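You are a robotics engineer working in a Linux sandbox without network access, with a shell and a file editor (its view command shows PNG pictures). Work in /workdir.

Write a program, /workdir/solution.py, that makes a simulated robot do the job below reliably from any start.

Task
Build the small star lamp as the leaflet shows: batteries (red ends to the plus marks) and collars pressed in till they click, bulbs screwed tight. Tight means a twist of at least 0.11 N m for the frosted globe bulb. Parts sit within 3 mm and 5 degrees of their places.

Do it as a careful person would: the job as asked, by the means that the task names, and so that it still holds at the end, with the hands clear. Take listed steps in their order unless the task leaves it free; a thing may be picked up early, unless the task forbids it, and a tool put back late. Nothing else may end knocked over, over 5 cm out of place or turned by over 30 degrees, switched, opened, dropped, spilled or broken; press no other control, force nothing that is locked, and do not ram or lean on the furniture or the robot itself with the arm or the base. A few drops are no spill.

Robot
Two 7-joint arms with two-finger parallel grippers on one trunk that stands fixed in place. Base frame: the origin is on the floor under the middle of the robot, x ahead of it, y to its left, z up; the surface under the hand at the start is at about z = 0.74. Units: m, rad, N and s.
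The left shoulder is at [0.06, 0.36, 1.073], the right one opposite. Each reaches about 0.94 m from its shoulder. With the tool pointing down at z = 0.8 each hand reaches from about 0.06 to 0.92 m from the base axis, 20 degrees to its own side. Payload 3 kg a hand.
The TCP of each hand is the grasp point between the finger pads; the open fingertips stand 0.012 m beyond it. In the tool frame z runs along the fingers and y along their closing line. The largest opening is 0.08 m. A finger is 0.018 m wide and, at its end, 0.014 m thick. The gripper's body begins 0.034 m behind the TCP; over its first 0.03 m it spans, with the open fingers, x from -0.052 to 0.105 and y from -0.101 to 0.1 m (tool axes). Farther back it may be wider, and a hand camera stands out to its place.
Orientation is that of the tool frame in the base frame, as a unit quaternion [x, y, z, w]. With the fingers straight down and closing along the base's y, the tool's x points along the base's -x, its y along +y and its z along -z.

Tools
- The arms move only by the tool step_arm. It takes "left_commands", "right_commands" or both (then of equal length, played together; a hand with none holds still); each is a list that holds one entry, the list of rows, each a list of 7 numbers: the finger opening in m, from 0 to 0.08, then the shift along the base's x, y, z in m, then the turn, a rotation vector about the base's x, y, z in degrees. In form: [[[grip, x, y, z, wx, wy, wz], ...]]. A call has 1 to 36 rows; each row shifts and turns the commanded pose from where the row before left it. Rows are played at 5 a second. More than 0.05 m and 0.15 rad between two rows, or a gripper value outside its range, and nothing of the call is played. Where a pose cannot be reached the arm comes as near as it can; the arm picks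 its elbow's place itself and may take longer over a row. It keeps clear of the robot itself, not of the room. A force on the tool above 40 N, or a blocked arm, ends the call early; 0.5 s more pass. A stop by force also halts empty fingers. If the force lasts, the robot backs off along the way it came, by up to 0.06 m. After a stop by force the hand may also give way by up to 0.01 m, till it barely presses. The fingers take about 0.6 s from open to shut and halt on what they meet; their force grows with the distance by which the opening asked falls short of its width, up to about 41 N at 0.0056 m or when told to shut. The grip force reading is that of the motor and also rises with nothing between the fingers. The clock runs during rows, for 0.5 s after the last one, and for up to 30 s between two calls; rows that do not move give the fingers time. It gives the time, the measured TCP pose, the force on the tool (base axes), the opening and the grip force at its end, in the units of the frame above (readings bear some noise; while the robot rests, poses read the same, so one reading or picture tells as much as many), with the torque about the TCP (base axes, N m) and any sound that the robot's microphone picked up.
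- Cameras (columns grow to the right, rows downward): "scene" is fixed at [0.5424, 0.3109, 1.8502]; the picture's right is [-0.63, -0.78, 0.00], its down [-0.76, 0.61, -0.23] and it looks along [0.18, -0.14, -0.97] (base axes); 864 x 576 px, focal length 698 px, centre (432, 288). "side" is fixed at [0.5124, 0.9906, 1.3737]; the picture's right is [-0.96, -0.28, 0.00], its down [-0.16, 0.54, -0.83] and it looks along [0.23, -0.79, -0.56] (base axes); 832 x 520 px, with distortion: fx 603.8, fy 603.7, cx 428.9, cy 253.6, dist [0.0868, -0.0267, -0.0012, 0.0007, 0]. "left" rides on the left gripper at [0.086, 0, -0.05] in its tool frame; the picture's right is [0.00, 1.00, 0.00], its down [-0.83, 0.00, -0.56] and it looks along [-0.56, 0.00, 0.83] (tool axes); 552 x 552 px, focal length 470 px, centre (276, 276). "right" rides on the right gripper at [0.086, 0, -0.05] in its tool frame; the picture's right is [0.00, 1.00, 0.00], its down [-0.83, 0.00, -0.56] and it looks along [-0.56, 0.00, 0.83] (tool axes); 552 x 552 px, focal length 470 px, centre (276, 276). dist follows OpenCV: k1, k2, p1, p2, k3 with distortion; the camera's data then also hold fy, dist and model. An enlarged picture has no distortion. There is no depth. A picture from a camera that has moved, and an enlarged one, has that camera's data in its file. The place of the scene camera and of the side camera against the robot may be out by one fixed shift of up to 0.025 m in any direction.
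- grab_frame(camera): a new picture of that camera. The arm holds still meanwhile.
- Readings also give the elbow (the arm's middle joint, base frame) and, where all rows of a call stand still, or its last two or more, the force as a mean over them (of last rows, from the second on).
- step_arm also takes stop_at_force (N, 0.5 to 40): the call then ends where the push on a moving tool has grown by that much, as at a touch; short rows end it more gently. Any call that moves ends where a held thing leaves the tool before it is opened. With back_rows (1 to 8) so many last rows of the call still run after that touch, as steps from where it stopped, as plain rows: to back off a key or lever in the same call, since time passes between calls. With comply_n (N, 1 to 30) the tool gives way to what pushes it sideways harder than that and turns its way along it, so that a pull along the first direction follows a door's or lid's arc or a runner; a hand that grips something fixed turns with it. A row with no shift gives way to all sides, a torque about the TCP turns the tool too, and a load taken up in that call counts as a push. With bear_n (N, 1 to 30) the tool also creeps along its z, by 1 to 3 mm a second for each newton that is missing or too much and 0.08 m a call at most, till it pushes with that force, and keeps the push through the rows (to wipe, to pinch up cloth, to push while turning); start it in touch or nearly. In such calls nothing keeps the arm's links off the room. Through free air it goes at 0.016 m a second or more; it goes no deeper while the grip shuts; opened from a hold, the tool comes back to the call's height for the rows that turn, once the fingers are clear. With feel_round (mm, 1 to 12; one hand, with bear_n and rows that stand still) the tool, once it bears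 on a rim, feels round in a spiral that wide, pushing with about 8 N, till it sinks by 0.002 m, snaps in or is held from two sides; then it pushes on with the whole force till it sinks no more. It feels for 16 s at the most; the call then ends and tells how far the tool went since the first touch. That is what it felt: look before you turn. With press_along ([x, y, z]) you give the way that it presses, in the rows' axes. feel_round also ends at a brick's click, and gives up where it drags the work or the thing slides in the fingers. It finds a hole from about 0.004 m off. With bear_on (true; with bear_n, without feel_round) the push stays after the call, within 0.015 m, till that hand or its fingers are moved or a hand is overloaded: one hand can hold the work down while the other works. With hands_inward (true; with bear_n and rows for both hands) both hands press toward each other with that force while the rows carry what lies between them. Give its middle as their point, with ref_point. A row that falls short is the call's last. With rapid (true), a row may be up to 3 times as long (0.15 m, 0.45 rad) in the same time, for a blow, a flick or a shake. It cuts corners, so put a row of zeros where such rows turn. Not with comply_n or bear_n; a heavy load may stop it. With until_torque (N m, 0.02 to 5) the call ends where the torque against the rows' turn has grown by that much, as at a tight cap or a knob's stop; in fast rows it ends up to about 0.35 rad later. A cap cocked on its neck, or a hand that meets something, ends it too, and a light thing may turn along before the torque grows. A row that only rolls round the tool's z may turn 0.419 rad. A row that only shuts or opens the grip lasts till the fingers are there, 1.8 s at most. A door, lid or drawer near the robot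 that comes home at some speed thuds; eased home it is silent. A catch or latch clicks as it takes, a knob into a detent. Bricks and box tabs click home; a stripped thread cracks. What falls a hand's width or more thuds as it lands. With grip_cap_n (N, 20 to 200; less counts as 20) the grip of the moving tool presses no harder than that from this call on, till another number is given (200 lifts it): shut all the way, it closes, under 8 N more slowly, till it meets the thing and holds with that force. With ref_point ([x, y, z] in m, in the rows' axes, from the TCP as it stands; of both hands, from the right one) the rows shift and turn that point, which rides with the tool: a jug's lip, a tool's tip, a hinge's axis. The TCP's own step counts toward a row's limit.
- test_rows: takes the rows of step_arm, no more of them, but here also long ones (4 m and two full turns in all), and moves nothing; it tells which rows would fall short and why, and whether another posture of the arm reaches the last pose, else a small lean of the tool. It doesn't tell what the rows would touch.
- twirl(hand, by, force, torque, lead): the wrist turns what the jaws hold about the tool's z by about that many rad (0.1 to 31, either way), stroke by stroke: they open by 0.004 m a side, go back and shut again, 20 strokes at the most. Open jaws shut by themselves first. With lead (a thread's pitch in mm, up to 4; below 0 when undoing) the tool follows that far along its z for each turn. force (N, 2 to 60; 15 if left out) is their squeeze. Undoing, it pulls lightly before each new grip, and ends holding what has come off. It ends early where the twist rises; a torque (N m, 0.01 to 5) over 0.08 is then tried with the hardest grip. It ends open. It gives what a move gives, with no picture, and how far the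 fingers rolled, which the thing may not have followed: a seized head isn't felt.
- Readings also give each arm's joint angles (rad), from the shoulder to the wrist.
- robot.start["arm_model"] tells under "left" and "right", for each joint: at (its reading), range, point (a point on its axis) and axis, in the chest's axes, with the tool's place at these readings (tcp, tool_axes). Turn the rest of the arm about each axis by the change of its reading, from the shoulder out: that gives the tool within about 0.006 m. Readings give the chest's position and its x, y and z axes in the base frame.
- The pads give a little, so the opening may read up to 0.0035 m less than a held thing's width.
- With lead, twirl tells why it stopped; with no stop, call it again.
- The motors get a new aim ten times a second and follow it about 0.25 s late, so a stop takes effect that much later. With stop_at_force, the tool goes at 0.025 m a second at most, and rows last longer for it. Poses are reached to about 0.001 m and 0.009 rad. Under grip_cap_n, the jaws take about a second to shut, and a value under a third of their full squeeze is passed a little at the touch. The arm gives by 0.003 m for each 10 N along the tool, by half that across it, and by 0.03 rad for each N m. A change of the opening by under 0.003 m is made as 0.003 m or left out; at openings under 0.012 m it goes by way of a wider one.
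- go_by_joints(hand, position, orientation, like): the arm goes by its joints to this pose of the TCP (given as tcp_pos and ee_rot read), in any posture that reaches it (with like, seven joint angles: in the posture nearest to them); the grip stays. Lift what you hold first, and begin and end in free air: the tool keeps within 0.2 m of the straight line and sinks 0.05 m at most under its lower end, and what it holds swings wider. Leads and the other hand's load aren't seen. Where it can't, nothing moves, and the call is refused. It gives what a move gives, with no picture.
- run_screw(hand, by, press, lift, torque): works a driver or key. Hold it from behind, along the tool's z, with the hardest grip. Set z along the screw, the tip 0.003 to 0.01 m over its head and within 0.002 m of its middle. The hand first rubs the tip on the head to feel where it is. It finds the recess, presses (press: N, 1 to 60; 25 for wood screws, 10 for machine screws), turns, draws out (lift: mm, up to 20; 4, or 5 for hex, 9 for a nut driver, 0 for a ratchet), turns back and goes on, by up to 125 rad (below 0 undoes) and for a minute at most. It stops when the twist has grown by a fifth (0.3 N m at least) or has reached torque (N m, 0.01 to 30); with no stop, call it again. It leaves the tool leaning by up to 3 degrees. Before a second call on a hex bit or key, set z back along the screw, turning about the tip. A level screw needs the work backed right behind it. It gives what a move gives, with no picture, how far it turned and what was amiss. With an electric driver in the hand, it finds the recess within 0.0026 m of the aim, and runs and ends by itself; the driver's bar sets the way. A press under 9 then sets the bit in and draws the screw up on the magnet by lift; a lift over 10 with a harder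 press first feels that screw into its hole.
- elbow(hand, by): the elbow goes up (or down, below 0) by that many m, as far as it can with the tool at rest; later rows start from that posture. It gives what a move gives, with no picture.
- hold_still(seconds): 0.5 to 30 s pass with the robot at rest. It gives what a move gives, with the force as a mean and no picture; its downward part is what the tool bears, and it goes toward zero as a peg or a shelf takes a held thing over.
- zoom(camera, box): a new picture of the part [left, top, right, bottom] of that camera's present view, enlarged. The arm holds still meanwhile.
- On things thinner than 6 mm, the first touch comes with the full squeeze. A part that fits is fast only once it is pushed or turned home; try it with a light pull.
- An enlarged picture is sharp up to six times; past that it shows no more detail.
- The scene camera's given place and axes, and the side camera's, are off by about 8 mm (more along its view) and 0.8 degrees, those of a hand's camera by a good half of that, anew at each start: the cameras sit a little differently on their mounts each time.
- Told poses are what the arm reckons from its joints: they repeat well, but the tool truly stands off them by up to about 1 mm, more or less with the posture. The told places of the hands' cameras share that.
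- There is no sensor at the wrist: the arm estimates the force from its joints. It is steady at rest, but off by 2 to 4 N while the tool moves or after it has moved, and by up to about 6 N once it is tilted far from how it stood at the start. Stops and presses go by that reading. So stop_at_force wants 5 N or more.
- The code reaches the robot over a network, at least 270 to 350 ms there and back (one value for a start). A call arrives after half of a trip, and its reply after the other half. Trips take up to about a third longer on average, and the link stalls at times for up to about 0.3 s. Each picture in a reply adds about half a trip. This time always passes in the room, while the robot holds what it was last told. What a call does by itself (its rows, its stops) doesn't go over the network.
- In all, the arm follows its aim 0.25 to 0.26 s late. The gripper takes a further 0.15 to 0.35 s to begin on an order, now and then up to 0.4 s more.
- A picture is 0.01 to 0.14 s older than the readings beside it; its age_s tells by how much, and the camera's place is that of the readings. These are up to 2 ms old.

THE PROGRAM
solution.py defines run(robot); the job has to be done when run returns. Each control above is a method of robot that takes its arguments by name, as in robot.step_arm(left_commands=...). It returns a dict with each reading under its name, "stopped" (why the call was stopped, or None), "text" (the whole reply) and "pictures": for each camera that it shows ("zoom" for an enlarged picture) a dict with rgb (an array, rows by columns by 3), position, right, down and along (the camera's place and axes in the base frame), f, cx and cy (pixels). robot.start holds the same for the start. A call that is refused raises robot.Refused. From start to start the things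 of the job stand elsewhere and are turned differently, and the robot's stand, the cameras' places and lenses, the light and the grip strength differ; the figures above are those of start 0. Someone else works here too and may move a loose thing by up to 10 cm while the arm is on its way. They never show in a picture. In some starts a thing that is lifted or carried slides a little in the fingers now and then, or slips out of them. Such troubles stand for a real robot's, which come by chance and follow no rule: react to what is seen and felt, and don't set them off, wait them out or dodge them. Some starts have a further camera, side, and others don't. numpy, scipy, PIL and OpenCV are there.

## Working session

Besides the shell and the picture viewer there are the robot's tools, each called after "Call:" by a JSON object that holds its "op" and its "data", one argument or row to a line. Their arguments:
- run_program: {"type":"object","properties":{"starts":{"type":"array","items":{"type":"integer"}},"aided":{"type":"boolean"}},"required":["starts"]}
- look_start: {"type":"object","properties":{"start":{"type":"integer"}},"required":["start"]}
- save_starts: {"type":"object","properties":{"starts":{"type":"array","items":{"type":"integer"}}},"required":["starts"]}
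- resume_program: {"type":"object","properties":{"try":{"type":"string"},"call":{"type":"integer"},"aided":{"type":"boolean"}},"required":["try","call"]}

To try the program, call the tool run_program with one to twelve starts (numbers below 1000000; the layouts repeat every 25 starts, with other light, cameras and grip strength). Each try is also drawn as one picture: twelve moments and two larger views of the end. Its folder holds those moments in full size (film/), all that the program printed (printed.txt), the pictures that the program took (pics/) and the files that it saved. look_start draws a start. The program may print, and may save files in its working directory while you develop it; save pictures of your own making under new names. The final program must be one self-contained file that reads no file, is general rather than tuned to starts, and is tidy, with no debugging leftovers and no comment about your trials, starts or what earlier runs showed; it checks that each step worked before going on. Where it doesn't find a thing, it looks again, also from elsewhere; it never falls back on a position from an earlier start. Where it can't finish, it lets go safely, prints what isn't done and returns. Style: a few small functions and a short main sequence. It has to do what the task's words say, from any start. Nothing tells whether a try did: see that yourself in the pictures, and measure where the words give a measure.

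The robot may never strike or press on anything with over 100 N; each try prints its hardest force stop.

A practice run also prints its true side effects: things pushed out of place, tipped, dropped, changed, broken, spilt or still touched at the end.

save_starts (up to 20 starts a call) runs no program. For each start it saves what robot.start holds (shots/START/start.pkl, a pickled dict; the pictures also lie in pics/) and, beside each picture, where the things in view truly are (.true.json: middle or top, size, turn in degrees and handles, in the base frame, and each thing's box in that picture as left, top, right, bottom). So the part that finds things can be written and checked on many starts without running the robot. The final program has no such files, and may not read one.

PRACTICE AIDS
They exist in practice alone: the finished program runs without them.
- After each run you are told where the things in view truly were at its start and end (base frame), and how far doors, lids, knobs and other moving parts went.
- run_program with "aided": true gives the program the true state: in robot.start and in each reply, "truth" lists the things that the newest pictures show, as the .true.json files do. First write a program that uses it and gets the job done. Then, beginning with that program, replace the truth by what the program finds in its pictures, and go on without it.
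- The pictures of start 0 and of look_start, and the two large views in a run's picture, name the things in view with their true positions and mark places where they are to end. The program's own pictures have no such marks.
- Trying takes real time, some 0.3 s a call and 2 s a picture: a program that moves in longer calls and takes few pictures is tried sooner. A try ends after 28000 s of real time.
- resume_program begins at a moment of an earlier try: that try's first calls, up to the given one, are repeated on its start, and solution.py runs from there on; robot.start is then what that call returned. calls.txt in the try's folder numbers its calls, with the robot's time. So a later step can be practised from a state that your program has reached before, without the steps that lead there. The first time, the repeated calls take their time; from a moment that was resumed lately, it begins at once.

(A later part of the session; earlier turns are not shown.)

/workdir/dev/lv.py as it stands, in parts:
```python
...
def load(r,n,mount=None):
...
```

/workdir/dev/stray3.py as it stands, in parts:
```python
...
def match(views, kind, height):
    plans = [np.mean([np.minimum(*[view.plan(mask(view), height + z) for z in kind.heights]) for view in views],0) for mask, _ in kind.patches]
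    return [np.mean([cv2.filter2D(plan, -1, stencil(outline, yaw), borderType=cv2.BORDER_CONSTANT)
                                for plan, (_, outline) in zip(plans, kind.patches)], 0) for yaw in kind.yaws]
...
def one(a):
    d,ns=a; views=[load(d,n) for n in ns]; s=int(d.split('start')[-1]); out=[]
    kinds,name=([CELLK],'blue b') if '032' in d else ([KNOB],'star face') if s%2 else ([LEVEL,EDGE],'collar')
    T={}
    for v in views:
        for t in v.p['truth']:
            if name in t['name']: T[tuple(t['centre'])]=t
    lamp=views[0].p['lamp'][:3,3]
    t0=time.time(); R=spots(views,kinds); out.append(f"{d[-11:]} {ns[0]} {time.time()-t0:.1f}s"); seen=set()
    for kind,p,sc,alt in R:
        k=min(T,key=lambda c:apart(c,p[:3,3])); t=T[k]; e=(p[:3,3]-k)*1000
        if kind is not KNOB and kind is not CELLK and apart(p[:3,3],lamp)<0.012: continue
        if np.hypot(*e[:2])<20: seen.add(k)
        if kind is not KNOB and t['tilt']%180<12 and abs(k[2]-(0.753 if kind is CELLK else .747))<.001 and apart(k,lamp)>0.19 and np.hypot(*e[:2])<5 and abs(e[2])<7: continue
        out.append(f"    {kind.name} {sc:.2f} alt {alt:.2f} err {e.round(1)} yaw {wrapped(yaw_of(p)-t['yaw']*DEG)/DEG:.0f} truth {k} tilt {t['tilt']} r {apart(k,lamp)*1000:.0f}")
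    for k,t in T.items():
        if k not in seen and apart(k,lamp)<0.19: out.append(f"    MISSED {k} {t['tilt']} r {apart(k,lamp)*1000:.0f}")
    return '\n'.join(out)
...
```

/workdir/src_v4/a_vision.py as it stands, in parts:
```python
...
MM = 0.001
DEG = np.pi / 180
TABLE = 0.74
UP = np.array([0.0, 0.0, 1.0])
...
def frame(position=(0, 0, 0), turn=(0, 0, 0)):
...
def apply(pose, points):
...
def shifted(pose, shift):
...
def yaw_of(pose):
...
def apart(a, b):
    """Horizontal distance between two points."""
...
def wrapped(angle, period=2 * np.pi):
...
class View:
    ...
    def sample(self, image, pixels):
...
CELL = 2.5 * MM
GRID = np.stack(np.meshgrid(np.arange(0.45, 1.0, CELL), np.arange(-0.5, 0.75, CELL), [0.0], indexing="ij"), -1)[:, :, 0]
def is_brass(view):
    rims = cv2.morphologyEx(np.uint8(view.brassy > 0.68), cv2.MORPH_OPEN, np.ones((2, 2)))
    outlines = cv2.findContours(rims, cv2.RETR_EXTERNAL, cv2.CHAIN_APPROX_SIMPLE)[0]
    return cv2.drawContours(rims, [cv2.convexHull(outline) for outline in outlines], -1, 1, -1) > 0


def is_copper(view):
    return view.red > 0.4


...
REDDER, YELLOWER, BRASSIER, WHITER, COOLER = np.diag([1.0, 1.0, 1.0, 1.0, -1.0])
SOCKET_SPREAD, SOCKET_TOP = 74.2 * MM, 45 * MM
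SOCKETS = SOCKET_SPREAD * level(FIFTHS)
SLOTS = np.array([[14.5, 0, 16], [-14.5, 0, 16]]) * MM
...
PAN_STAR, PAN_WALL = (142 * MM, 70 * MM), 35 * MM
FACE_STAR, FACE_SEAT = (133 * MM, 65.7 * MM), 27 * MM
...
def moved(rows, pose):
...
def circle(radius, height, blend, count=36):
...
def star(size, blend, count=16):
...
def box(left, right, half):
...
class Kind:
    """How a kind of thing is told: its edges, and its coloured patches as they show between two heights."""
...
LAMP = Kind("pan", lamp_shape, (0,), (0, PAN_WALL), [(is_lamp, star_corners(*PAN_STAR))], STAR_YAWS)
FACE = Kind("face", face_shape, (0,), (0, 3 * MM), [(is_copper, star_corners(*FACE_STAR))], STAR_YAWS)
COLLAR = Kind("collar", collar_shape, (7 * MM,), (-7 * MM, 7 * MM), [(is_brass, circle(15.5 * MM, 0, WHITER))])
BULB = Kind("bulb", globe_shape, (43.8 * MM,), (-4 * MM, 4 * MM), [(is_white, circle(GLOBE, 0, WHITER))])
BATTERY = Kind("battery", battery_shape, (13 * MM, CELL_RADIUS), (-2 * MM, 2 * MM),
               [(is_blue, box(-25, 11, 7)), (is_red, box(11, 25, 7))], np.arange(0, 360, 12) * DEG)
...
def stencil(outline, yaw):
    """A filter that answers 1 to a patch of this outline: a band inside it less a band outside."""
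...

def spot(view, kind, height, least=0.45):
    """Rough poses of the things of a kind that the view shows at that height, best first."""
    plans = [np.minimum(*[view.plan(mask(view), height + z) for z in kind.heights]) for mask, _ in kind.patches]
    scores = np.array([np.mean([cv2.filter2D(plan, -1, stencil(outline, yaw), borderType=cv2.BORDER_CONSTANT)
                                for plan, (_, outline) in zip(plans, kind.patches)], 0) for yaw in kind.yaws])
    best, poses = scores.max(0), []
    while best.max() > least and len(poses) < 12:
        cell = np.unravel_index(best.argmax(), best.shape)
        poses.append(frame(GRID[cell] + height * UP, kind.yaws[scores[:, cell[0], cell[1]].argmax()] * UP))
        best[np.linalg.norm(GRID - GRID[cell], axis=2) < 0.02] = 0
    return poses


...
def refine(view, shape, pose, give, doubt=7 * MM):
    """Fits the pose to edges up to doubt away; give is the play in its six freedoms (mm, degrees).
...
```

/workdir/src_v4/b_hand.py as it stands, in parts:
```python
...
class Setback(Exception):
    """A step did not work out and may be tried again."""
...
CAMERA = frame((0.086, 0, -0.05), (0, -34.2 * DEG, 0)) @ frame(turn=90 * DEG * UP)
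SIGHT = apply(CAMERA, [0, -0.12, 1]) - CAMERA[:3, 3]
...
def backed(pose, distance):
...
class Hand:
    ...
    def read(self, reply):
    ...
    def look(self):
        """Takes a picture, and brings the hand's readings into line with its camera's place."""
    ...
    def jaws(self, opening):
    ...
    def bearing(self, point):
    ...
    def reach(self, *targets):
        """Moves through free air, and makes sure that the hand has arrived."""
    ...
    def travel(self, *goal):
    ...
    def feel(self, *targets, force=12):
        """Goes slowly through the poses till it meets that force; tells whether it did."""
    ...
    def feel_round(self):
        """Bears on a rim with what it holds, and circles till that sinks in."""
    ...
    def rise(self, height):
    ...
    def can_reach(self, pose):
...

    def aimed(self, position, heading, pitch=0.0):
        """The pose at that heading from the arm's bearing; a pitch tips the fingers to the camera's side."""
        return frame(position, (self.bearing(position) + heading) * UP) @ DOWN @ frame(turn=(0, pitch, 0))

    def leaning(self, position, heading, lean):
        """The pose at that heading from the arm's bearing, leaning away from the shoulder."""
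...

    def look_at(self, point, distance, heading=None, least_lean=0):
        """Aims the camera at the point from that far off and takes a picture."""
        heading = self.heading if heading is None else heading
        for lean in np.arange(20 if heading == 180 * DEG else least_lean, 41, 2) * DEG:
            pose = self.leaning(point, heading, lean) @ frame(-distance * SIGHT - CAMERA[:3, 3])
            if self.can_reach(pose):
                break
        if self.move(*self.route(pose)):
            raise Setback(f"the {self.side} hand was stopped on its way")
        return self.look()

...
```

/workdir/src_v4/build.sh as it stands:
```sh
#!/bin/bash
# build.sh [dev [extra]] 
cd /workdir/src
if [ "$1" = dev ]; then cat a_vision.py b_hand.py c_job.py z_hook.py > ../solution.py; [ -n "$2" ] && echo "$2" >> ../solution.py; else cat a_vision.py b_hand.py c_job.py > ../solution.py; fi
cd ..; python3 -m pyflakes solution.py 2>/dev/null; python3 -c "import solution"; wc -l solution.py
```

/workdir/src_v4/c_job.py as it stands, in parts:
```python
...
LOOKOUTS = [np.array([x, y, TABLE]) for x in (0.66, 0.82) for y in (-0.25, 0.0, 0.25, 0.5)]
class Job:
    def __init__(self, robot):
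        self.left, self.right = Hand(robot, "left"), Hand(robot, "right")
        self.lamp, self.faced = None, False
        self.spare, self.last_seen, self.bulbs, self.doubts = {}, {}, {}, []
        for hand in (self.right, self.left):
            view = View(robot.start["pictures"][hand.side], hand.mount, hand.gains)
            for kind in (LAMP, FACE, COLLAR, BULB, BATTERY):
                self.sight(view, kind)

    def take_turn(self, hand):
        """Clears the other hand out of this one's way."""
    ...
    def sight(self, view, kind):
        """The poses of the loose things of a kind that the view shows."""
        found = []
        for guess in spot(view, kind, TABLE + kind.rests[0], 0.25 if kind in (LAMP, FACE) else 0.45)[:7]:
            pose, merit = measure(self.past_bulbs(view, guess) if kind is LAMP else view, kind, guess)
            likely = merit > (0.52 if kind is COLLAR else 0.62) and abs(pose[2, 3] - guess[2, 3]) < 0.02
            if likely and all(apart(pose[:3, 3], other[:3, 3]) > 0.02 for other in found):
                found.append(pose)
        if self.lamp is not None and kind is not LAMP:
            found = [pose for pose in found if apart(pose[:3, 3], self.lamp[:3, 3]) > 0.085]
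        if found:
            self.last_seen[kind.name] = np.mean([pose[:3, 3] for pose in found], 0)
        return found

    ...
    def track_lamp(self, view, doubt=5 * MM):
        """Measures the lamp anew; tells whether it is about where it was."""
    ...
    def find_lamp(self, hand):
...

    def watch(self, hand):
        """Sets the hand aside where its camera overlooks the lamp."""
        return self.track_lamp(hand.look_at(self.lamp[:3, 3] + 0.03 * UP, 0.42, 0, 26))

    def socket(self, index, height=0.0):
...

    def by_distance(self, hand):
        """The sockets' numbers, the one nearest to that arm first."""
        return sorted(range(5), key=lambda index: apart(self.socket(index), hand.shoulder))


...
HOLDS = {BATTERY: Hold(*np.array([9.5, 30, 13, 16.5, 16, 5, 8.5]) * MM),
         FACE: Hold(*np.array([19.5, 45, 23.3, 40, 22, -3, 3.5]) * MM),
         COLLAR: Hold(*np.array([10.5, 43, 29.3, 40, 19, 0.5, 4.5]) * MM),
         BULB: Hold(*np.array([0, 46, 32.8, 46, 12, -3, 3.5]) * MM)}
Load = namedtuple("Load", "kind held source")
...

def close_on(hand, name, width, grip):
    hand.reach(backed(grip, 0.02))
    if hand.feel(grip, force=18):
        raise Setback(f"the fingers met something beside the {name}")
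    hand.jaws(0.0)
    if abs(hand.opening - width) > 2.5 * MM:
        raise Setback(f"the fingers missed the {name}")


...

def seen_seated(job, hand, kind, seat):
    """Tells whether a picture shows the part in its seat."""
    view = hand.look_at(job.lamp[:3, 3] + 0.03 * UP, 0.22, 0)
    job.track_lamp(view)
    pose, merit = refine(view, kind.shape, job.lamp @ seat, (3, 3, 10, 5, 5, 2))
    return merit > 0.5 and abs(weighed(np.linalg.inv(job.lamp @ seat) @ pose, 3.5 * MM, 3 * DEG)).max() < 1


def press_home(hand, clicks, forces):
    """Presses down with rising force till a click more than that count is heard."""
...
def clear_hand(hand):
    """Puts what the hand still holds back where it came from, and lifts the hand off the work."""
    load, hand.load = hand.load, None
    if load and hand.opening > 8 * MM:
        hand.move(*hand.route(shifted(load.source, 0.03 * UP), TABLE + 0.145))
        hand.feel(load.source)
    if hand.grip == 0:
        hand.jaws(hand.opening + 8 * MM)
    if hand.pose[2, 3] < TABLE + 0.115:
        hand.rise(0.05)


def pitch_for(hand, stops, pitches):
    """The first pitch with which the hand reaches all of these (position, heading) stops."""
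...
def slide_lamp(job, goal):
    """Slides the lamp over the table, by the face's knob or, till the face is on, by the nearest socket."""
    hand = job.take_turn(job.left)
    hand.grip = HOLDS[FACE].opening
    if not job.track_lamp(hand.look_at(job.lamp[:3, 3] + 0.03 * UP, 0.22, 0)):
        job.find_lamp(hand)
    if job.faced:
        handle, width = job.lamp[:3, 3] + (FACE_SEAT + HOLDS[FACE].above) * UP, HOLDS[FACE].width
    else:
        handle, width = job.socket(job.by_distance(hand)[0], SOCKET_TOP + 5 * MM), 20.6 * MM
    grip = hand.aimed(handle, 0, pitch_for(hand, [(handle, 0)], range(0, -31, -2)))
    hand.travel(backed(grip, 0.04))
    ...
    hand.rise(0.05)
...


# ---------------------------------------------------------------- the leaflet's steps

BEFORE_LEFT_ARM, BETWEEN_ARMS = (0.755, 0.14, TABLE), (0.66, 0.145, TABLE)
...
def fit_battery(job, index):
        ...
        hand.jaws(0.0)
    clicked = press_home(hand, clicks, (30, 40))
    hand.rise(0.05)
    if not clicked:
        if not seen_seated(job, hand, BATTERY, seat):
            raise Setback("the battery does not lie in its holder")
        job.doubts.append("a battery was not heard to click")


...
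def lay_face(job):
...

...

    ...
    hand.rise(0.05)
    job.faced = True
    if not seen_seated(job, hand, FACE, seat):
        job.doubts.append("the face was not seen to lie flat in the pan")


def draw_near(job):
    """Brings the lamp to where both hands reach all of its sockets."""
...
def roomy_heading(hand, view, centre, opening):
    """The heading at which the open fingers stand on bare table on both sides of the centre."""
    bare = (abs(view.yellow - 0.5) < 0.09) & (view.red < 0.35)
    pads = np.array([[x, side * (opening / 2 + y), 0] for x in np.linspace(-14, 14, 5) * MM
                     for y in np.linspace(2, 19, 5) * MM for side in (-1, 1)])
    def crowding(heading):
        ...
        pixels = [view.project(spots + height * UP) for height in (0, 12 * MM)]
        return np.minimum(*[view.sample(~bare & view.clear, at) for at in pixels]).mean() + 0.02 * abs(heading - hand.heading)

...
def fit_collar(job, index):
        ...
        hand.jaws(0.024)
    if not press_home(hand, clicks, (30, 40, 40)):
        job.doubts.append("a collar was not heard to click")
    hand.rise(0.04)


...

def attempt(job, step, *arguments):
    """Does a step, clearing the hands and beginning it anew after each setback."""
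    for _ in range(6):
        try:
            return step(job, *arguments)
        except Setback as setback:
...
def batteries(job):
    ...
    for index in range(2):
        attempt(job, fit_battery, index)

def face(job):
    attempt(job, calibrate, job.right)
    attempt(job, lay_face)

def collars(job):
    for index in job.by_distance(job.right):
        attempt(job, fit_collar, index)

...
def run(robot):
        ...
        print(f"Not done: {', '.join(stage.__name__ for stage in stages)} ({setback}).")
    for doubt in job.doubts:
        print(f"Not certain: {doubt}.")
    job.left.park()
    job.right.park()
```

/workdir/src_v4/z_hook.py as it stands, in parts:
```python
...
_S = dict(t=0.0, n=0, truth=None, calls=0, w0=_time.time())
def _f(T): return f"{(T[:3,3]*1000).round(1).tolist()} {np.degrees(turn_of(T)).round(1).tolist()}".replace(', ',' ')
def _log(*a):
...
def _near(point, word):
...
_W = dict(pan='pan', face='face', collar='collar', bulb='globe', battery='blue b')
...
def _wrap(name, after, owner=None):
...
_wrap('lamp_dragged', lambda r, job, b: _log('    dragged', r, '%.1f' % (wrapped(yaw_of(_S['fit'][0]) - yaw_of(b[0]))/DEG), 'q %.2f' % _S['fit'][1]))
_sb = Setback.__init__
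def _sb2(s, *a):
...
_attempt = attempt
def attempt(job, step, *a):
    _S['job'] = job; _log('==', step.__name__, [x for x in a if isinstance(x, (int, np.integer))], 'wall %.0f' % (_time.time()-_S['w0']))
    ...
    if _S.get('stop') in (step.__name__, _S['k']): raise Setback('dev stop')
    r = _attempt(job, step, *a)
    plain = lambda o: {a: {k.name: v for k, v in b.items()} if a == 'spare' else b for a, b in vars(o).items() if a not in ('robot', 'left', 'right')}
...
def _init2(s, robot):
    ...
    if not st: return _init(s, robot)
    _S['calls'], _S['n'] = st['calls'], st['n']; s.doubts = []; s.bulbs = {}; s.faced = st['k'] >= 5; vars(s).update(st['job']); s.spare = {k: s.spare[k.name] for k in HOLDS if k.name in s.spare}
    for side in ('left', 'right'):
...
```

```bash
cd /workdir/dev; sed -i 's/    return \[np.mean(\[cv2.filter2D/    return [np.min([cv2.filter2D/; s/    lamp=views\[0\]/    if not T: return d+" no truth"\n    lamp=views[0]/; s/Pool(6)/Pool(2)/' stray3.py; OMP_NUM_THREADS=1 python3 stray3.py 032 | grep -v '^/\?032' ; OMP_NUM_THREADS=1 python3 stray3.py 034
```

```text
    battery 0.29 alt 0.00 err [-1.5 -2.   9. ] yaw -3 truth (0.724, 0.057, 0.747) tilt 159 r 99
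    battery 0.30 alt 0.00 err [-1.5 -2.   3. ] yaw -3 truth (0.724, 0.057, 0.747) tilt 159 r 99
    battery 0.30 alt 0.00 err [-2. -7.  0.] yaw 12 truth (0.667, -0.003, 0.747) tilt 1 r 144
    battery 0.58 alt 0.00 err [ 0. -4.  0.] yaw -2 truth (0.68, 0.009, 0.747) tilt 163 r 129
    battery 0.48 alt 0.00 err [ 1.5 -3.   0. ] yaw -4 truth (0.686, 0.013, 0.747) tilt 22 r 124
    battery 0.44 alt 0.00 err [-1.  -1.5  3. ] yaw -7 truth (0.696, 0.029, 0.747) tilt 153 r 106
    battery 0.78 alt 0.00 err [-1.  0. -1.] yaw 1 truth (0.711, 0.14, 0.76) tilt 106 r 14
    battery 0.78 alt 0.00 err [-1.  0. -1.] yaw 1 truth (0.711, 0.14, 0.76) tilt 106 r 14
    battery 0.54 alt 0.00 err [ 2.5 -2.   3. ] yaw -10 truth (0.71, -0.008, 0.747) tilt 106 r 141
    battery 0.79 alt 0.00 err [0.  1.5 4. ] yaw -5 truth (0.775, 0.121, 0.752) tilt 125 r 38
    battery 0.82 alt 0.00 err [-1. -1.  4.] yaw -2 truth (0.706, 0.161, 0.752) tilt 140 r 43
    battery 0.77 alt 0.00 err [ 0. -1.  4.] yaw -5 truth (0.775, 0.121, 0.752) tilt 125 r 38
    battery 0.63 alt 0.00 err [-2.5 -1.5 -2. ] yaw 9 truth (0.64, 0.089, 0.761) tilt 155 r 119
    battery 0.61 alt 0.00 err [-2.5 -1.5  1. ] yaw 9 truth (0.64, 0.089, 0.761) tilt 155 r 119
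    battery 0.79 alt 0.00 err [0.5 0.  1. ] yaw -2 truth (0.707, 0.145, 0.761) tilt 139 r 18
    battery 0.79 alt 0.00 err [0.5 0.  1. ] yaw -2 truth (0.707, 0.145, 0.761) tilt 139 r 18
    battery 0.50 alt 0.00 err [ 1.  -2.5  3. ] yaw 2 truth (0.684, 0.03, 0.747) tilt 68 r 132
    battery 0.84 alt 0.00 err [-0.5  0.5  1. ] yaw 4 truth (0.753, 0.137, 0.752) tilt 79 r 47
    battery 0.84 alt 0.00 err [-0.5  0.5  1. ] yaw 4 truth (0.753, 0.137, 0.752) tilt 79 r 47
    battery 0.51 alt 0.00 err [ 2.5 -3.   3. ] yaw -6 truth (0.65, 0.013, 0.747) tilt 42 r 131
/034_start0 18 0.4s
    collar 0.80 alt 0.52 err [2. 1. 0.] yaw -113 truth (0.693, 0.054, 0.747) tilt 180 r 116
    collar 0.47 alt 0.39 err [0.5 5.5 0. ] yaw 84 truth (0.727, -0.098, 0.747) tilt 0 r 249
/034_start0 25 0.4s
    edge 0.60 alt 0.53 err [ 0.5 -1.  -0.5] yaw -93 truth (0.742, 0.056, 0.756) tilt 90 r 94
    collar 0.46 alt 0.40 err [3.  5.5 0. ] yaw 84 truth (0.727, -0.098, 0.747) tilt 0 r 249
/034_start0 34 0.4s
    edge 0.84 alt 0.69 err [ 1.5 -1.5 -0.5] yaw -86 truth (0.626, 0.039, 0.756) tilt 90 r 112
    edge 0.54 alt 0.45 err [ 1.  -0.5  0.5] yaw -90 truth (0.684, 0.033, 0.755) tilt 90 r 115
/034_start0 41 0.4s
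    edge 0.85 alt 0.70 err [-1.   1.  -0.5] yaw -98 truth (0.626, 0.039, 0.756) tilt 90 r 112
    collar 0.77 alt 0.47 err [ 0.5 -1.   0. ] yaw 107 truth (0.672, -0.004, 0.747) tilt 0 r 150
    edge 0.42 alt 0.38 err [ 1.  -0.5  0.5] yaw -90 truth (0.684, 0.033, 0.755) tilt 90 r 115
/workdir/runs/034_start0 no truth
/034_start1 11 0.5s
    face 0.56 alt 0.00 err [-11.    3.5   3. ] yaw 120 truth (0.796, 0.374, 0.753) tilt 0 r 231
    face 0.25 alt 0.00 err [-28.5  -6.5  35. ] yaw 120 truth (0.796, 0.374, 0.753) tilt 0 r 231
/034_start1 19 0.5s
    face 0.88 alt 0.00 err [-9.5 11.5 -2. ] yaw 138 truth (0.782, 0.226, 0.798) tilt 13 r 82
/034_start1 31 0.6s
    face 0.88 alt 0.00 err [-9.5 11.5 -2. ] yaw 138 truth (0.782, 0.226, 0.798) tilt 13 r 83
034_start10 19 0.4s
    collar 0.80 alt 0.57 err [1.5 2.  0. ] yaw 84 truth (0.676, 0.018, 0.747) tilt 0 r 120
    collar 0.62 alt 0.46 err [1.5 5.  0. ] yaw 86 truth (0.721, -0.1, 0.747) tilt 0 r 233
    collar 0.32 alt 0.24 err [2.5 8.  0. ] yaw 111 truth (0.725, -0.153, 0.747) tilt 0 r 286
034_start10 28 0.4s
    collar 0.82 alt 0.56 err [1.5 0.  0. ] yaw 77 truth (0.676, 0.02, 0.747) tilt 0 r 117
    collar 0.58 alt 0.46 err [1.5 5.  0. ] yaw 86 truth (0.721, -0.1, 0.747) tilt 0 r 232
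    collar 0.37 alt 0.27 err [0. 8. 0.] yaw 111 truth (0.725, -0.153, 0.747) tilt 0 r 285
034_start10 35 0.4s
    collar 0.84 alt 0.66 err [-2.   1.5  0. ] yaw 54 truth (0.682, 0.131, 0.777) tilt 180 r 29
    collar 0.59 alt 0.39 err [1.5 5.  0. ] yaw 86 truth (0.721, -0.1, 0.747) tilt 0 r 232
    collar 0.35 alt 0.29 err [0. 8. 0.] yaw 111 truth (0.725, -0.153, 0.747) tilt 0 r 285
    edge 0.29 alt 0.23 err [  8.   19.  -21.5] yaw 114 truth (0.682, 0.131, 0.777) tilt 180 r 29
    collar 0.26 alt 0.06 err [-18.5  -5.   43. ] yaw 86 truth (0.721, -0.1, 0.747) tilt 0 r 232
034_start10 44 0.4s
    collar 0.84 alt 0.67 err [-1.  1.  0.] yaw 99 truth (0.746, 0.039, 0.747) tilt 180 r 135
    collar 0.73 alt 0.54 err [-1.  0.  0.] yaw 46 truth (0.631, 0.14, 0.777) tilt 180 r 31
    collar 0.40 alt 0.33 err [0. 8. 0.] yaw 111 truth (0.725, -0.153, 0.747) tilt 0 r 305
    collar 0.37 alt 0.31 err [  4.   22.5 -30. ] yaw 46 truth (0.631, 0.14, 0.777) tilt 180 r 31
034_start10 51 0.4s
    collar 0.84 alt 0.64 err [-1.  0.  0.] yaw 46 truth (0.631, 0.14, 0.777) tilt 180 r 31
    collar 0.80 alt 0.63 err [0.5 1.5 0. ] yaw 98 truth (0.697, 0.106, 0.777) tilt 180 r 53
    collar 0.40 alt 0.35 err [0. 8. 0.] yaw 111 truth (0.725, -0.153, 0.747) tilt 0 r 305
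    collar 0.36 alt 0.33 err [  4.   22.5 -30. ] yaw 46 truth (0.631, 0.14, 0.777) tilt 180 r 31
/034_start2 18 0.4s
    collar 0.88 alt 0.63 err [0.  1.5 0. ] yaw 80 truth (0.705, -0.039, 0.747) tilt 0 r 172
/034_start2 25 0.4s
    collar 0.80 alt 0.56 err [ 0.  -0.5  0. ] yaw -76 truth (0.645, 0.143, 0.777) tilt 180 r 54
/workdir/runs/034_start2 no truth
/034_start2 41 0.4s
    collar 0.81 alt 0.53 err [0.5 1.5 0. ] yaw -73 truth (0.607, 0.156, 0.777) tilt 180 r 56
    collar 0.75 alt 0.56 err [1. 1. 0.] yaw 92 truth (0.694, 0.149, 0.777) tilt 180 r 33
/034_start2 50 0.4s
    collar 0.85 alt 0.62 err [ 0.5 -1.   0. ] yaw -73 truth (0.607, 0.156, 0.777) tilt 180 r 56
    collar 0.82 alt 0.65 err [-2.   2.5  0. ] yaw 101 truth (0.727, -0.02, 0.747) tilt 0 r 177
    collar 0.68 alt 0.42 err [1. 1. 0.] yaw 92 truth (0.694, 0.149, 0.777) tilt 180 r 33
    edge 0.34 alt 0.23 err [43.  -8.5  8.5] yaw 11 truth (0.607, 0.156, 0.777) tilt 180 r 56
/034_start3 11 0.5s
    face 0.92 alt 0.00 err [-10.   7.   0.] yaw 126 truth (0.72, 0.283, 0.78) tilt 12 r 153
/034_start3 24 0.5s
    face 0.93 alt 0.00 err [-10.   7.   0.] yaw 126 truth (0.72, 0.283, 0.78) tilt 12 r 153
    face 0.26 alt 0.00 err [ 70.  -3. -24.] yaw 126 truth (0.72, 0.283, 0.78) tilt 12 r 153
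/034_start4 18 0.4s
    collar 0.85 alt 0.61 err [0. 2. 0.] yaw 87 truth (0.715, 0.013, 0.747) tilt 0 r 133
    edge 0.29 alt 0.22 err [156.   66.5   8.5] yaw 154 truth (0.724, -0.129, 0.747) tilt 0 r 264
    edge 0.27 alt 0.13 err [ 42.5 199.5  38.5] yaw -141 truth (0.715, 0.013, 0.747) tilt 0 r 133
/034_start4 29 0.4s
    collar 0.78 alt 0.55 err [1. 1. 0.] yaw 88 truth (0.694, 0.074, 0.777) tilt 0 r 73
    collar 0.43 alt 0.37 err [-1.5  6.5  0. ] yaw 58 truth (0.724, -0.129, 0.747) tilt 0 r 277
    collar 0.27 alt 0.06 err [-31.5  44.   43. ] yaw 58 truth (0.724, -0.129, 0.747) tilt 0 r 277
    edge 0.27 alt 0.12 err [-59.  148.5   8.5] yaw -164 truth (0.694, 0.074, 0.777) tilt 0 r 73
/034_start4 35 0.4s
    collar 0.78 alt 0.54 err [1. 1. 0.] yaw 88 truth (0.694, 0.074, 0.777) tilt 0 r 73
/034_start4 42 0.4s
    collar 0.78 alt 0.54 err [1. 1. 0.] yaw 88 truth (0.694, 0.074, 0.777) tilt 0 r 73
/034_start4 49 0.4s
    collar 0.76 alt 0.54 err [1. 1. 0.] yaw 88 truth (0.694, 0.074, 0.777) tilt 0 r 73
    collar 0.75 alt 0.57 err [ 1.5  0.5 -2. ] yaw -159 truth (0.716, 0.117, 0.779) tilt 170 r 52
/034_start5 11 0.5s
    face 0.87 alt 0.00 err [-9.  7.  3.] yaw 122 truth (0.739, 0.353, 0.753) tilt 0 r 191
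/034_start5 19 0.5s
    face 0.86 alt 0.00 err [-11.    4.5   3. ] yaw 122 truth (0.741, 0.353, 0.753) tilt 0 r 191
/034_start5 27 0.5s
    face 0.85 alt 0.00 err [-7.  11.5 -3. ] yaw 147 truth (0.737, 0.231, 0.799) tilt 14 r 69
    face 0.26 alt 0.00 err [ 18.   9. -43.] yaw 147 truth (0.737, 0.231, 0.799) tilt 14 r 69
    face 0.25 alt 0.00 err [-34.5  16.5 -43. ] yaw 147 truth (0.737, 0.231, 0.799) tilt 14 r 69
/034_start8 18 0.4s
    collar 0.80 alt 0.59 err [1.5 0.5 0. ] yaw 74 truth (0.691, -0.018, 0.747) tilt 0 r 150
    collar 0.38 alt 0.28 err [1. 6. 0.] yaw 87 truth (0.744, -0.141, 0.747) tilt 0 r 275
    edge 0.35 alt 0.17 err [-41.  230.5  38.5] yaw 170 truth (0.691, -0.018, 0.747) tilt 0 r 150
    edge 0.29 alt 0.19 err [-21.  230.5  38.5] yaw 170 truth (0.691, -0.018, 0.747) tilt 0 r 150
    collar 0.29 alt 0.09 err [-26.5  43.5  43. ] yaw 87 truth (0.744, -0.141, 0.747) tilt 0 r 275
/034_start8 27 0.4s
    collar 0.79 alt 0.54 err [0.5 0.5 0. ] yaw 76 truth (0.692, -0.018, 0.747) tilt 0 r 149
    collar 0.41 alt 0.30 err [1. 6. 0.] yaw 87 truth (0.744, -0.141, 0.747) tilt 0 r 274
    collar 0.29 alt 0.08 err [-26.5  43.5  43. ] yaw 87 truth (0.744, -0.141, 0.747) tilt 0 r 274
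    edge 0.27 alt 0.14 err [-34.5 228.   38.5] yaw 172 truth (0.692, -0.018, 0.747) tilt 0 r 149
/034_start8 34 0.4s
    collar 0.93 alt 0.67 err [-1. -1. -3.] yaw 67 truth (0.671, 0.071, 0.78) tilt 14 r 70
    collar 0.41 alt 0.32 err [1. 6. 0.] yaw 87 truth (0.744, -0.141, 0.747) tilt 0 r 274
    edge 0.28 alt 0.17 err [-18.5 141.5   5.5] yaw 163 truth (0.671, 0.071, 0.78) tilt 14 r 70
    collar 0.28 alt 0.08 err [-26.5  43.5  43. ] yaw 87 truth (0.744, -0.141, 0.747) tilt 0 r 274
/034_start8 43 0.4s
    collar 0.90 alt 0.68 err [ 1.  -0.5 -3. ] yaw 60 truth (0.629, 0.083, 0.78) tilt 14 r 70
    collar 0.78 alt 0.57 err [1.  1.5 0. ] yaw 73 truth (0.734, 0.021, 0.747) tilt 0 r 143
/034_start8 50 0.4s
    collar 0.89 alt 0.58 err [ 1.  -0.5 -3. ] yaw 60 truth (0.629, 0.083, 0.78) tilt 14 r 70
    collar 0.76 alt 0.58 err [0.5 1.  0. ] yaw 23 truth (0.692, 0.144, 0.777) tilt 0 r 30
```

```bash
cd /workdir/src; python3 - <<'E'
import re
def sub(f, a, b):
    s=open(f).read(); assert s.count(a)==1, (f, a, s.count(a)); open(f,'w').write(s.replace(a,b))
A,B,C,Z='a_vision.py','b_hand.py','c_job.py','z_hook.py'
# ---- vision
sub(A,'''    rims = cv2.morphologyEx(np.uint8(view.brassy > 0.68), cv2.MORPH_OPEN, np.ones((2, 2)))
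''','''    rims = cv2.morphologyEx(np.uint8(view.brassy > np.maximum(0.68, view.red + 0.38)), cv2.MORPH_OPEN, np.ones((2, 2)))
''')
sub(A,'''def is_copper(view):''','''def is_bare(view):
    return (abs(view.yellow - 0.5) < 0.09) & (view.red < 0.35)


def is_copper(view):''')
sub(A,'''def spot(view, kind, height, least=0.45):
    """Rough poses of the things of a kind that the view shows at that height, best first."""
    plans = [np.minimum(*[view.plan(mask(view), height + z) for z in kind.heights]) for mask, _ in kind.patches]
    scores = np.array([np.mean([cv2.filter2D(plan, -1, stencil(outline, yaw), borderType=cv2.BORDER_CONSTANT)
                                for plan, (_, outline) in zip(plans, kind.patches)], 0) for yaw in kind.yaws])
    best, poses = scores.max(0), []
    while best.max() > least and len(poses) < 12:
        cell = np.unravel_index(best.argmax(), best.shape)
        poses.append(frame(GRID[cell] + height * UP, kind.yaws[scores[:, cell[0], cell[1]].argmax()] * UP))
        best[np.linalg.norm(GRID - GRID[cell], axis=2) < 0.02] = 0
    return poses
''','''def matches(views, kind, height):
    """How well the kind's patches fit the views at each place of the grid at that height, for each of its yaws."""
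    plans = [np.mean([np.minimum(*[view.plan(mask(view), height + z) for z in kind.heights]) for view in views], 0)
             for mask, _ in kind.patches]
    fits = [[cv2.filter2D(plan, -1, stencil(outline, yaw), borderType=cv2.BORDER_CONSTANT) for yaw in kind.yaws]
            for plan, (_, outline) in zip(plans, kind.patches)]
    return np.prod(np.maximum(fits, 0), 0) ** (1 / len(fits))


def spot(views, ways, least):
    """Kind and rough pose of the things that the views show lying in one of these ways (kind, height), best first."""
    options = [(kind, frame((TABLE + height) * UP, yaw * UP)) for kind, height in ways for yaw in kind.yaws]
    scores = np.concatenate([matches(views, kind, TABLE + height) for kind, height in ways])
    best, found = scores.max(0), []
    while best.max() > least and len(found) < 12:
        cell = np.unravel_index(best.argmax(), best.shape)
        kind, pose = options[scores[:, cell[0], cell[1]].argmax()]
        found.append((kind, shifted(pose, GRID[cell])))
        best[np.linalg.norm(GRID - GRID[cell], axis=2) < 0.02] = 0
    return found
''')
# ---- hand
sub(B,'''    def aimed(self, position''','''    def can_turn_to(self, heading):
        return abs(wrapped(heading + self.sign * 45 * DEG)) < 150 * DEG

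    def aimed(self, position''')
sub(B,'''    def look_at(self, point, distance, heading=None, least_lean=0):
        """Aims the camera at the point from that far off and takes a picture."""
        heading = self.heading if heading is None else heading
        for lean in np.arange(20 if heading == 180 * DEG else least_lean, 41, 2) * DEG:
            pose = self.leaning(point, heading, lean) @ frame(-distance * SIGHT - CAMERA[:3, 3])
            if self.can_reach(pose):
                break
        if self.move''','''    def reaching(self, position, heading, least_lean=0, offset=(0, 0, 0)):
        """The pose that leans no more than it must to be within reach, shifted by the offset in its own axes."""
        for lean in np.arange(least_lean, 41, 2) * DEG:
            pose = self.leaning(position, heading, lean) @ frame(offset)
            if self.can_reach(pose):
                break
        return pose

    def look_at(self, point, distance, heading=None, least_lean=0):
        """Aims the camera at the point from that far off and takes a picture."""
        heading = self.heading if heading is None else heading
        pose = self.reaching(point, heading, 20 if heading == 180 * DEG else least_lean, -distance * SIGHT - CAMERA[:3, 3])
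        if self.move''')
# ---- job
sub(C,'''self.spare, self.last_seen, self.bulbs, self.doubts = {}, {}, {}, []''','''self.spare, self.last_seen, self.bulbs, self.fitted = {}, {}, {}, []''')
sub(C,'''for guess in spot(view, kind, TABLE + kind.rests[0], 0.25 if kind in (LAMP, FACE) else 0.45)[:7]:''','''for _, guess in spot([view], [(kind, kind.rests[0])], 0.25 if kind in (LAMP, FACE) else 0.4)[:7]:''')
sub(C,'''    def watch(self, hand):''','''    def check_lamp(self, hand):
        """Measures the lamp from close by, searching for it if it has been moved; returns the view."""
        view = hand.look_at(self.lamp[:3, 3] + 0.03 * UP, 0.22, 0)
        if not self.track_lamp(view):
            self.find_lamp(hand)
        return view

    def watch(self, hand):''')
sub(C,'''def close_on(hand, name, width, grip):
    hand.reach(backed(grip, 0.02))
    if hand.feel(grip, force=18):
''','''def close_on(hand, name, width, grip, slack=-1.0):
    """Shuts the fingers at the grip, or up to slack above it if they touch down there."""
    hand.reach(backed(grip, 0.02))
    if hand.feel(grip, force=18) and hand.pose[2, 3] > grip[2, 3] + slack:
''')
sub(C,'''def seen_seated(job, hand, kind, seat):
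    """Tells whether a picture shows the part in its seat."""
    view = hand.look_at(job.lamp[:3, 3] + 0.03 * UP, 0.22, 0)
    job.track_lamp(view)
    pose, merit = refine(view, kind.shape, job.lamp @ seat, (3, 3, 10, 5, 5, 2))
''','''def seen_seated(job, hand, kind, seat):
    """Tells whether a picture shows the part in its seat."""
    pose, merit = refine(job.check_lamp(hand), kind.shape, job.lamp @ seat, (3, 3, 10, 5, 5, 2))
''')
sub(C,'''    hand.grip = HOLDS[FACE].opening
    if not job.track_lamp(hand.look_at(job.lamp[:3, 3] + 0.03 * UP, 0.22, 0)):
        job.find_lamp(hand)
''','''    hand.grip = HOLDS[FACE].opening
    job.check_lamp(hand)
''')
sub(C,'''    hand.rise(0.05)
    if not job.track_lamp(hand.look_at(job.lamp[:3, 3] + 0.03 * UP, 0.22, 0)):
        job.find_lamp(hand)
''','''    hand.rise(0.05)
    job.check_lamp(hand)
''')
sub(C,'''        hand.feel(load.source)
''','''        if hand.feel(load.source) and load.kind is BULB and hand.pose[2, 3] > load.source[2, 3] + 3 * MM:
            hand.feel_round()
''')
sub(C,'''# ---------------------------------------------------------------- the leaflet's steps
''','''# ---------------------------------------------------------------- parts that have fallen

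# The ways in which a fallen part may lie, each with its grips: the heading from the part's x axis in degrees,
# the part's width there, and how far along the pads it may be taken, in mm.
ALL_ROUND = range(0, 360, 15)
CELL_LYING = Kind("battery", None, np.arange(7, 37, 4) * MM, BATTERY.heights, BATTERY.patches, BATTERY.yaws)
KNOB = Kind("face", None, np.arange(15, 72, 4) * MM, (8 * MM, 10 * MM), [(is_brass, circle(12 * MM, 0, WHITER))])
RING_FLAT = Kind("collar", None, np.array([7, 15, 27, 37, 41, 45, 50]) * MM, (5 * MM, 7 * MM), COLLAR.patches)
RING_ON_EDGE = Kind("collar", None, (15.5 * MM, 45.5 * MM), (-6 * MM, 6 * MM), [(is_brass, box(-7, 7, 15))], BATTERY.yaws[:15])
GRIPS = {CELL_LYING: [(0, 13, 16), (180, 13, 16), (90, 49, 4), (270, 49, 4)],
         KNOB: [(turn, 23.3, 0) for turn in ALL_ROUND],
         RING_FLAT: [(turn, 29.5, 4) for turn in ALL_ROUND],
         RING_ON_EDGE: [(0, 29.5, 7), (180, 29.5, 7)]}
# For each kind of part: the hand that fetches it, where that hand likes to lay it, and the room it needs there.
LAYING = {BATTERY: ("left", (0.61, 0.31, TABLE), 0.05), FACE: ("left", (0.73, 0.48, TABLE), 0.14),
          COLLAR: ("right", (0.62, -0.2, TABLE), 0.05)}
HOLDERS = np.array([slot + np.array([x, y, 3]) * MM for slot in SLOTS
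                    for x, y in ((8, 14), (-8, 14), (8, -14), (-8, -14), (0, 27), (0, -27))])
FINGER_PLAY = 4.5 * MM


def obstacles(job):
    """Points along the top of all that stands up on the lamp."""
    tops = [star(size, WHITER, 40) + np.r_[PAN_WALL * UP, np.zeros(11)] for size in (PAN_STAR, FACE_STAR)]
    tops += [moved(circle((15.5 if job.is_taken(job.socket(index)) else 12) * MM, SOCKET_TOP, WHITER), frame(place))
             for index, place in enumerate(SOCKETS)]
    middle = circle(12 * MM, 53 * MM, WHITER)[:, :3] if job.faced else HOLDERS
    return apply(job.lamp, np.vstack([np.vstack(tops)[:, :3], middle]))


def is_stray(job, hand, kind, way, pose):
    """Tells whether the part is loose and lies so that it can't be taken in the usual way."""
    gap = np.hypot(*(obstacles(job) - pose[:3, 3])[:, :2].T).min()
    turned = kind is BATTERY and not hand.can_turn_to(yaw_of(pose) - hand.bearing(pose[:3, 3]))
    awkward = gap < LAYING[kind][2] - 5 * MM or turned or pose[2, 3] > TABLE + (12 if kind is COLLAR else 22) * MM
    return awkward and not job.is_taken(pose[:3, 3])


def find_stray(job, hand, kind, point):
    """Looks at the point from four sides for a stray part, and then more closely at that."""
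    ways = [(way, height) for way in GRIPS if way.name == kind.name for height in way.rests]
    for distance, radius in ((0.32, 0.2), (0.22, 0.03)):
        views = [hand.look_at(point, distance, hand.sign * heading * DEG) for heading in (90, 0, -90, -180)]
        strays = [(way, pose) for way, pose in spot(views, ways, 0.38)
                  if apart(pose[:3, 3], point) < radius and is_stray(job, hand, kind, way, pose)]
        if not strays:
            return None
        point = strays[0][1][:3, 3]
    return strays[0]


def clearance(points, grip, width):
    """How far the points stay from the gripper's body and from fingers that shut to that width."""
    x, y, z = apply(np.linalg.inv(grip), points).T
    outside = width / 2 + FINGER_PLAY + 14 * MM + 0.43 * np.maximum(-z - 6 * MM, 0)
    fingers = np.max([abs(x) - 9 * MM, width / 2 - abs(y), abs(y) - outside, z - 12 * MM], 0)
    body = np.max([abs(x - 26 * MM) - 79 * MM, abs(y) - 0.101, z + 34 * MM], 0)
    return np.minimum(fingers, body)


def best_grip(job, hand, way, part):
    """The grip on a stray part that keeps the hand clearest of the lamp; also its heading on the part and its width."""
    points = np.vstack([obstacles(job), apply(part, circle(0.025, -9 * MM, WHITER)[:, :3])])
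    options = []
    for turn, width, play in GRIPS[way]:
        heading = yaw_of(part) + turn * DEG - hand.bearing(part[:3, 3])
        for offset in np.mgrid[-play:play:5j, -2:2:3j, 6:9:2j].reshape(3, -1).T * MM if hand.can_turn_to(heading) else ():
            grip = hand.reaching(apply(part @ frame(turn=turn * DEG * UP), offset), heading)
            snags = np.log(1 + np.exp(-clearance(points, grip, width * MM) / (1.5 * MM)).sum())
            awkward = np.linalg.norm(offset[:2] / [max(play, 1) * MM, 2 * MM]) / 3 + 100 * offset[2] + 4 * abs(grip[2, 1])
            options.append((snags + awkward + 0.5 * (width > 40), grip, turn * DEG, width * MM))
    return min(options, key=lambda option: option[0])[1:]


def bare_spot(hand, near, room):
    """A place near that point with so much bare table round it."""
    view = hand.look_at(np.array(near), 0.4)
    bare = cv2.medianBlur(np.uint8(view.plan(is_bare(view), TABLE) > 0), 5)
    merit = np.minimum(cv2.distanceTransform(bare, cv2.DIST_L2, 5) * CELL, room) - 0.1 * np.linalg.norm(GRID + TABLE * UP - near, axis=2)
    return GRID[np.unravel_index(merit.argmax(), merit.shape)] + TABLE * UP


def carry_off(hand, kind, grip, width, place, heading=180 * DEG, pitch=0.0):
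    """Takes the part with that grip, and lays it on the table with the hand at that heading and pitch."""
    hand.grip = width + 2 * FINGER_PLAY
    hand.travel(backed(grip, 0.05))
    close_on(hand, kind.name, width, grip, 6 * MM)
    hand.load = Load(kind, None, hand.pose)
    hand.travel(hand.aimed(place + 55 * MM * UP, heading, pitch))
    hand.feel(shifted(hand.aim, -45 * MM * UP), force=8)
    hand.load, left_at = None, hand.pose
    hand.jaws(width + 2 * FINGER_PLAY)
    hand.rise(0.05)
    return left_at


def gather(job, kind, everywhere):
    """Lays a stray part on bare table, looking for it at the lamp and, if asked, all over the table."""
    hand = job.take_turn(getattr(job, LAYING[kind][0]))
    if kind is not FACE:
        job.check_lamp(hand)
    points = [(2 * job.lamp[:3, 3] + job.last_seen.get(kind.name, job.lamp[:3, 3])) / 3]
    for point in points + [point for point in LOOKOUTS if everywhere and apart(point, hand.shoulder) < 0.85]:
        stray = find_stray(job, hand, kind, point)
        if stray:
            grip, turn, width = best_grip(job, hand, *stray)
            place = job.last_seen[kind.name] = bare_spot(hand, *LAYING[kind][1:])
            heading = {BATTERY: turn + 180 * DEG, FACE: 0, COLLAR: 180 * DEG}[kind]
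            carry_off(hand, kind, grip, width, place, heading, 45 * DEG * (stray[0] is RING_ON_EDGE))
            return


def turn_over(job, hand, index):
    """Takes the collar off that socket, stands it on its edge on the table, and tips it on to its other rim."""
    job.check_lamp(hand)
    grip, _, width = best_grip(job, hand, RING_FLAT, frame(job.socket(index, 38 * MM)))
    place = job.last_seen[COLLAR.name] = bare_spot(hand, *LAYING[COLLAR][1:])
    carry_off(hand, COLLAR, grip, width, place)
    grip = backed(hand.aimed(place + 7 * MM * UP, 0, -26 * DEG), 11 * MM)
    left_at = carry_off(hand, COLLAR, grip, width, place, pitch=50 * DEG)
    grip = hand.aimed(np.r_[apply(left_at, 7 * MM * UP)[:2], TABLE + 21 * MM], 180 * DEG)
    carry_off(hand, COLLAR, grip, width, place, pitch=45 * DEG)


# ---------------------------------------------------------------- the leaflet's steps
''')
sub(C,'''    def by_distance(self, hand):''','''    def is_taken(self, point):
        """Tells whether a part has been fitted at that place."""
        return any(apart(point, apply(self.lamp, place)) < 8 * MM for place in self.fitted)

    def by_distance(self, hand):''')
sub(C,'''    if not clicked:
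        if not seen_seated(job, hand, BATTERY, seat):
            raise Setback("the battery does not lie in its holder")
        job.doubts.append("a battery was not heard to click")
''','''    if not clicked:
        raise Setback("the battery did not click")
    job.fitted.append(SLOTS[index])
''')
sub(C,'''    job.faced = True
    if not seen_seated(job, hand, FACE, seat):
        job.doubts.append("the face was not seen to lie flat in the pan")
''','''    if not seen_seated(job, hand, FACE, seat):
        raise Setback("the face does not lie flat in the pan")
    job.faced = True
    job.fitted.append(np.zeros(3))
''')
sub(C,'''    bare = (abs(view.yellow - 0.5) < 0.09) & (view.red < 0.35)
    pads''','''    crowded = ~is_bare(view) & view.clear
    pads''')
sub(C,'view.sample(~bare & view.clear, at)','view.sample(crowded, at)')
sub(C,'''    if not press_home(hand, clicks, (30, 40, 40)):
        job.doubts.append("a collar was not heard to click")
    hand.rise(0.04)
''','''    clicked = press_home(hand, clicks, (30, 40))
    hand.rise(0.04)
    if not clicked:
        turn_over(job, hand, index)
        raise Setback("the collar did not click, and has been turned over")
    job.fitted.append(SOCKETS[index])
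''')
sub(C,'''def attempt(job, step, *arguments):
    """Does a step, clearing the hands and beginning it anew after each setback."""
    for _ in range(6):
        try:
            return step''','''def attempt(job, step, *arguments, part=None):
    """Does a step. After each setback it clears the hands, looks for a stray part and begins the step anew."""
    for setbacks in range(8):
        try:
            if part and setbacks:
                gather(job, part, everywhere=setbacks > 2)
            return step''')
sub(C,'attempt(job, fit_battery, index)','attempt(job, fit_battery, index, part=BATTERY)')
sub(C,'attempt(job, lay_face)','attempt(job, lay_face, part=FACE)')
sub(C,'attempt(job, fit_collar, index)','attempt(job, fit_collar, index, part=COLLAR)')
sub(C,'''    for doubt in job.doubts:
        print(f"Not certain: {doubt}.")
''','')
# ---- hooks
sub(Z,'def attempt(job, step, *a):','def attempt(job, step, *a, **kw):')
sub(Z,'r = _attempt(job, step, *a)','r = _attempt(job, step, *a, **kw)')
sub(Z,'s.doubts = [];','s.fitted = [];')
sub(Z,"_sb = Setback.__init__","""def _strays(r, job, h, kind, point):
    _log(f"  v{_S['n']} stray", r and ('edge' if r[0] is RING_ON_EDGE else r[0].name, _f(r[1]), _near(r[1][:3,3], _W[kind.name])))
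_wrap('find_stray', _strays)
_wrap('best_grip', lambda r, job, h, way, part: _log('  grip', _f(np.linalg.inv(part) @ r[0])[:20], 'turn %.0f w %.0f lean %.0f' % (r[1]/DEG, r[2]/MM, np.arccos(-r[0][2,2])/DEG), 'clear %.1f' % (clearance(obstacles(job), r[0], r[2]).min()/MM)))
_wrap('bare_spot', lambda r, h, near, room: _log(f"  v{_S['n']} bare", r.round(3)))
_wrap('carry_off', lambda r, h, kind, *a, **k: (_S.get('peek') and h.look(), _log(f"  v{_S['n']} laid", _f(r), _near(r[:3,3], _W[kind.name]))))
_sb = Setback.__init__""")
E
./build.sh
```

```text
1274 solution.py
```

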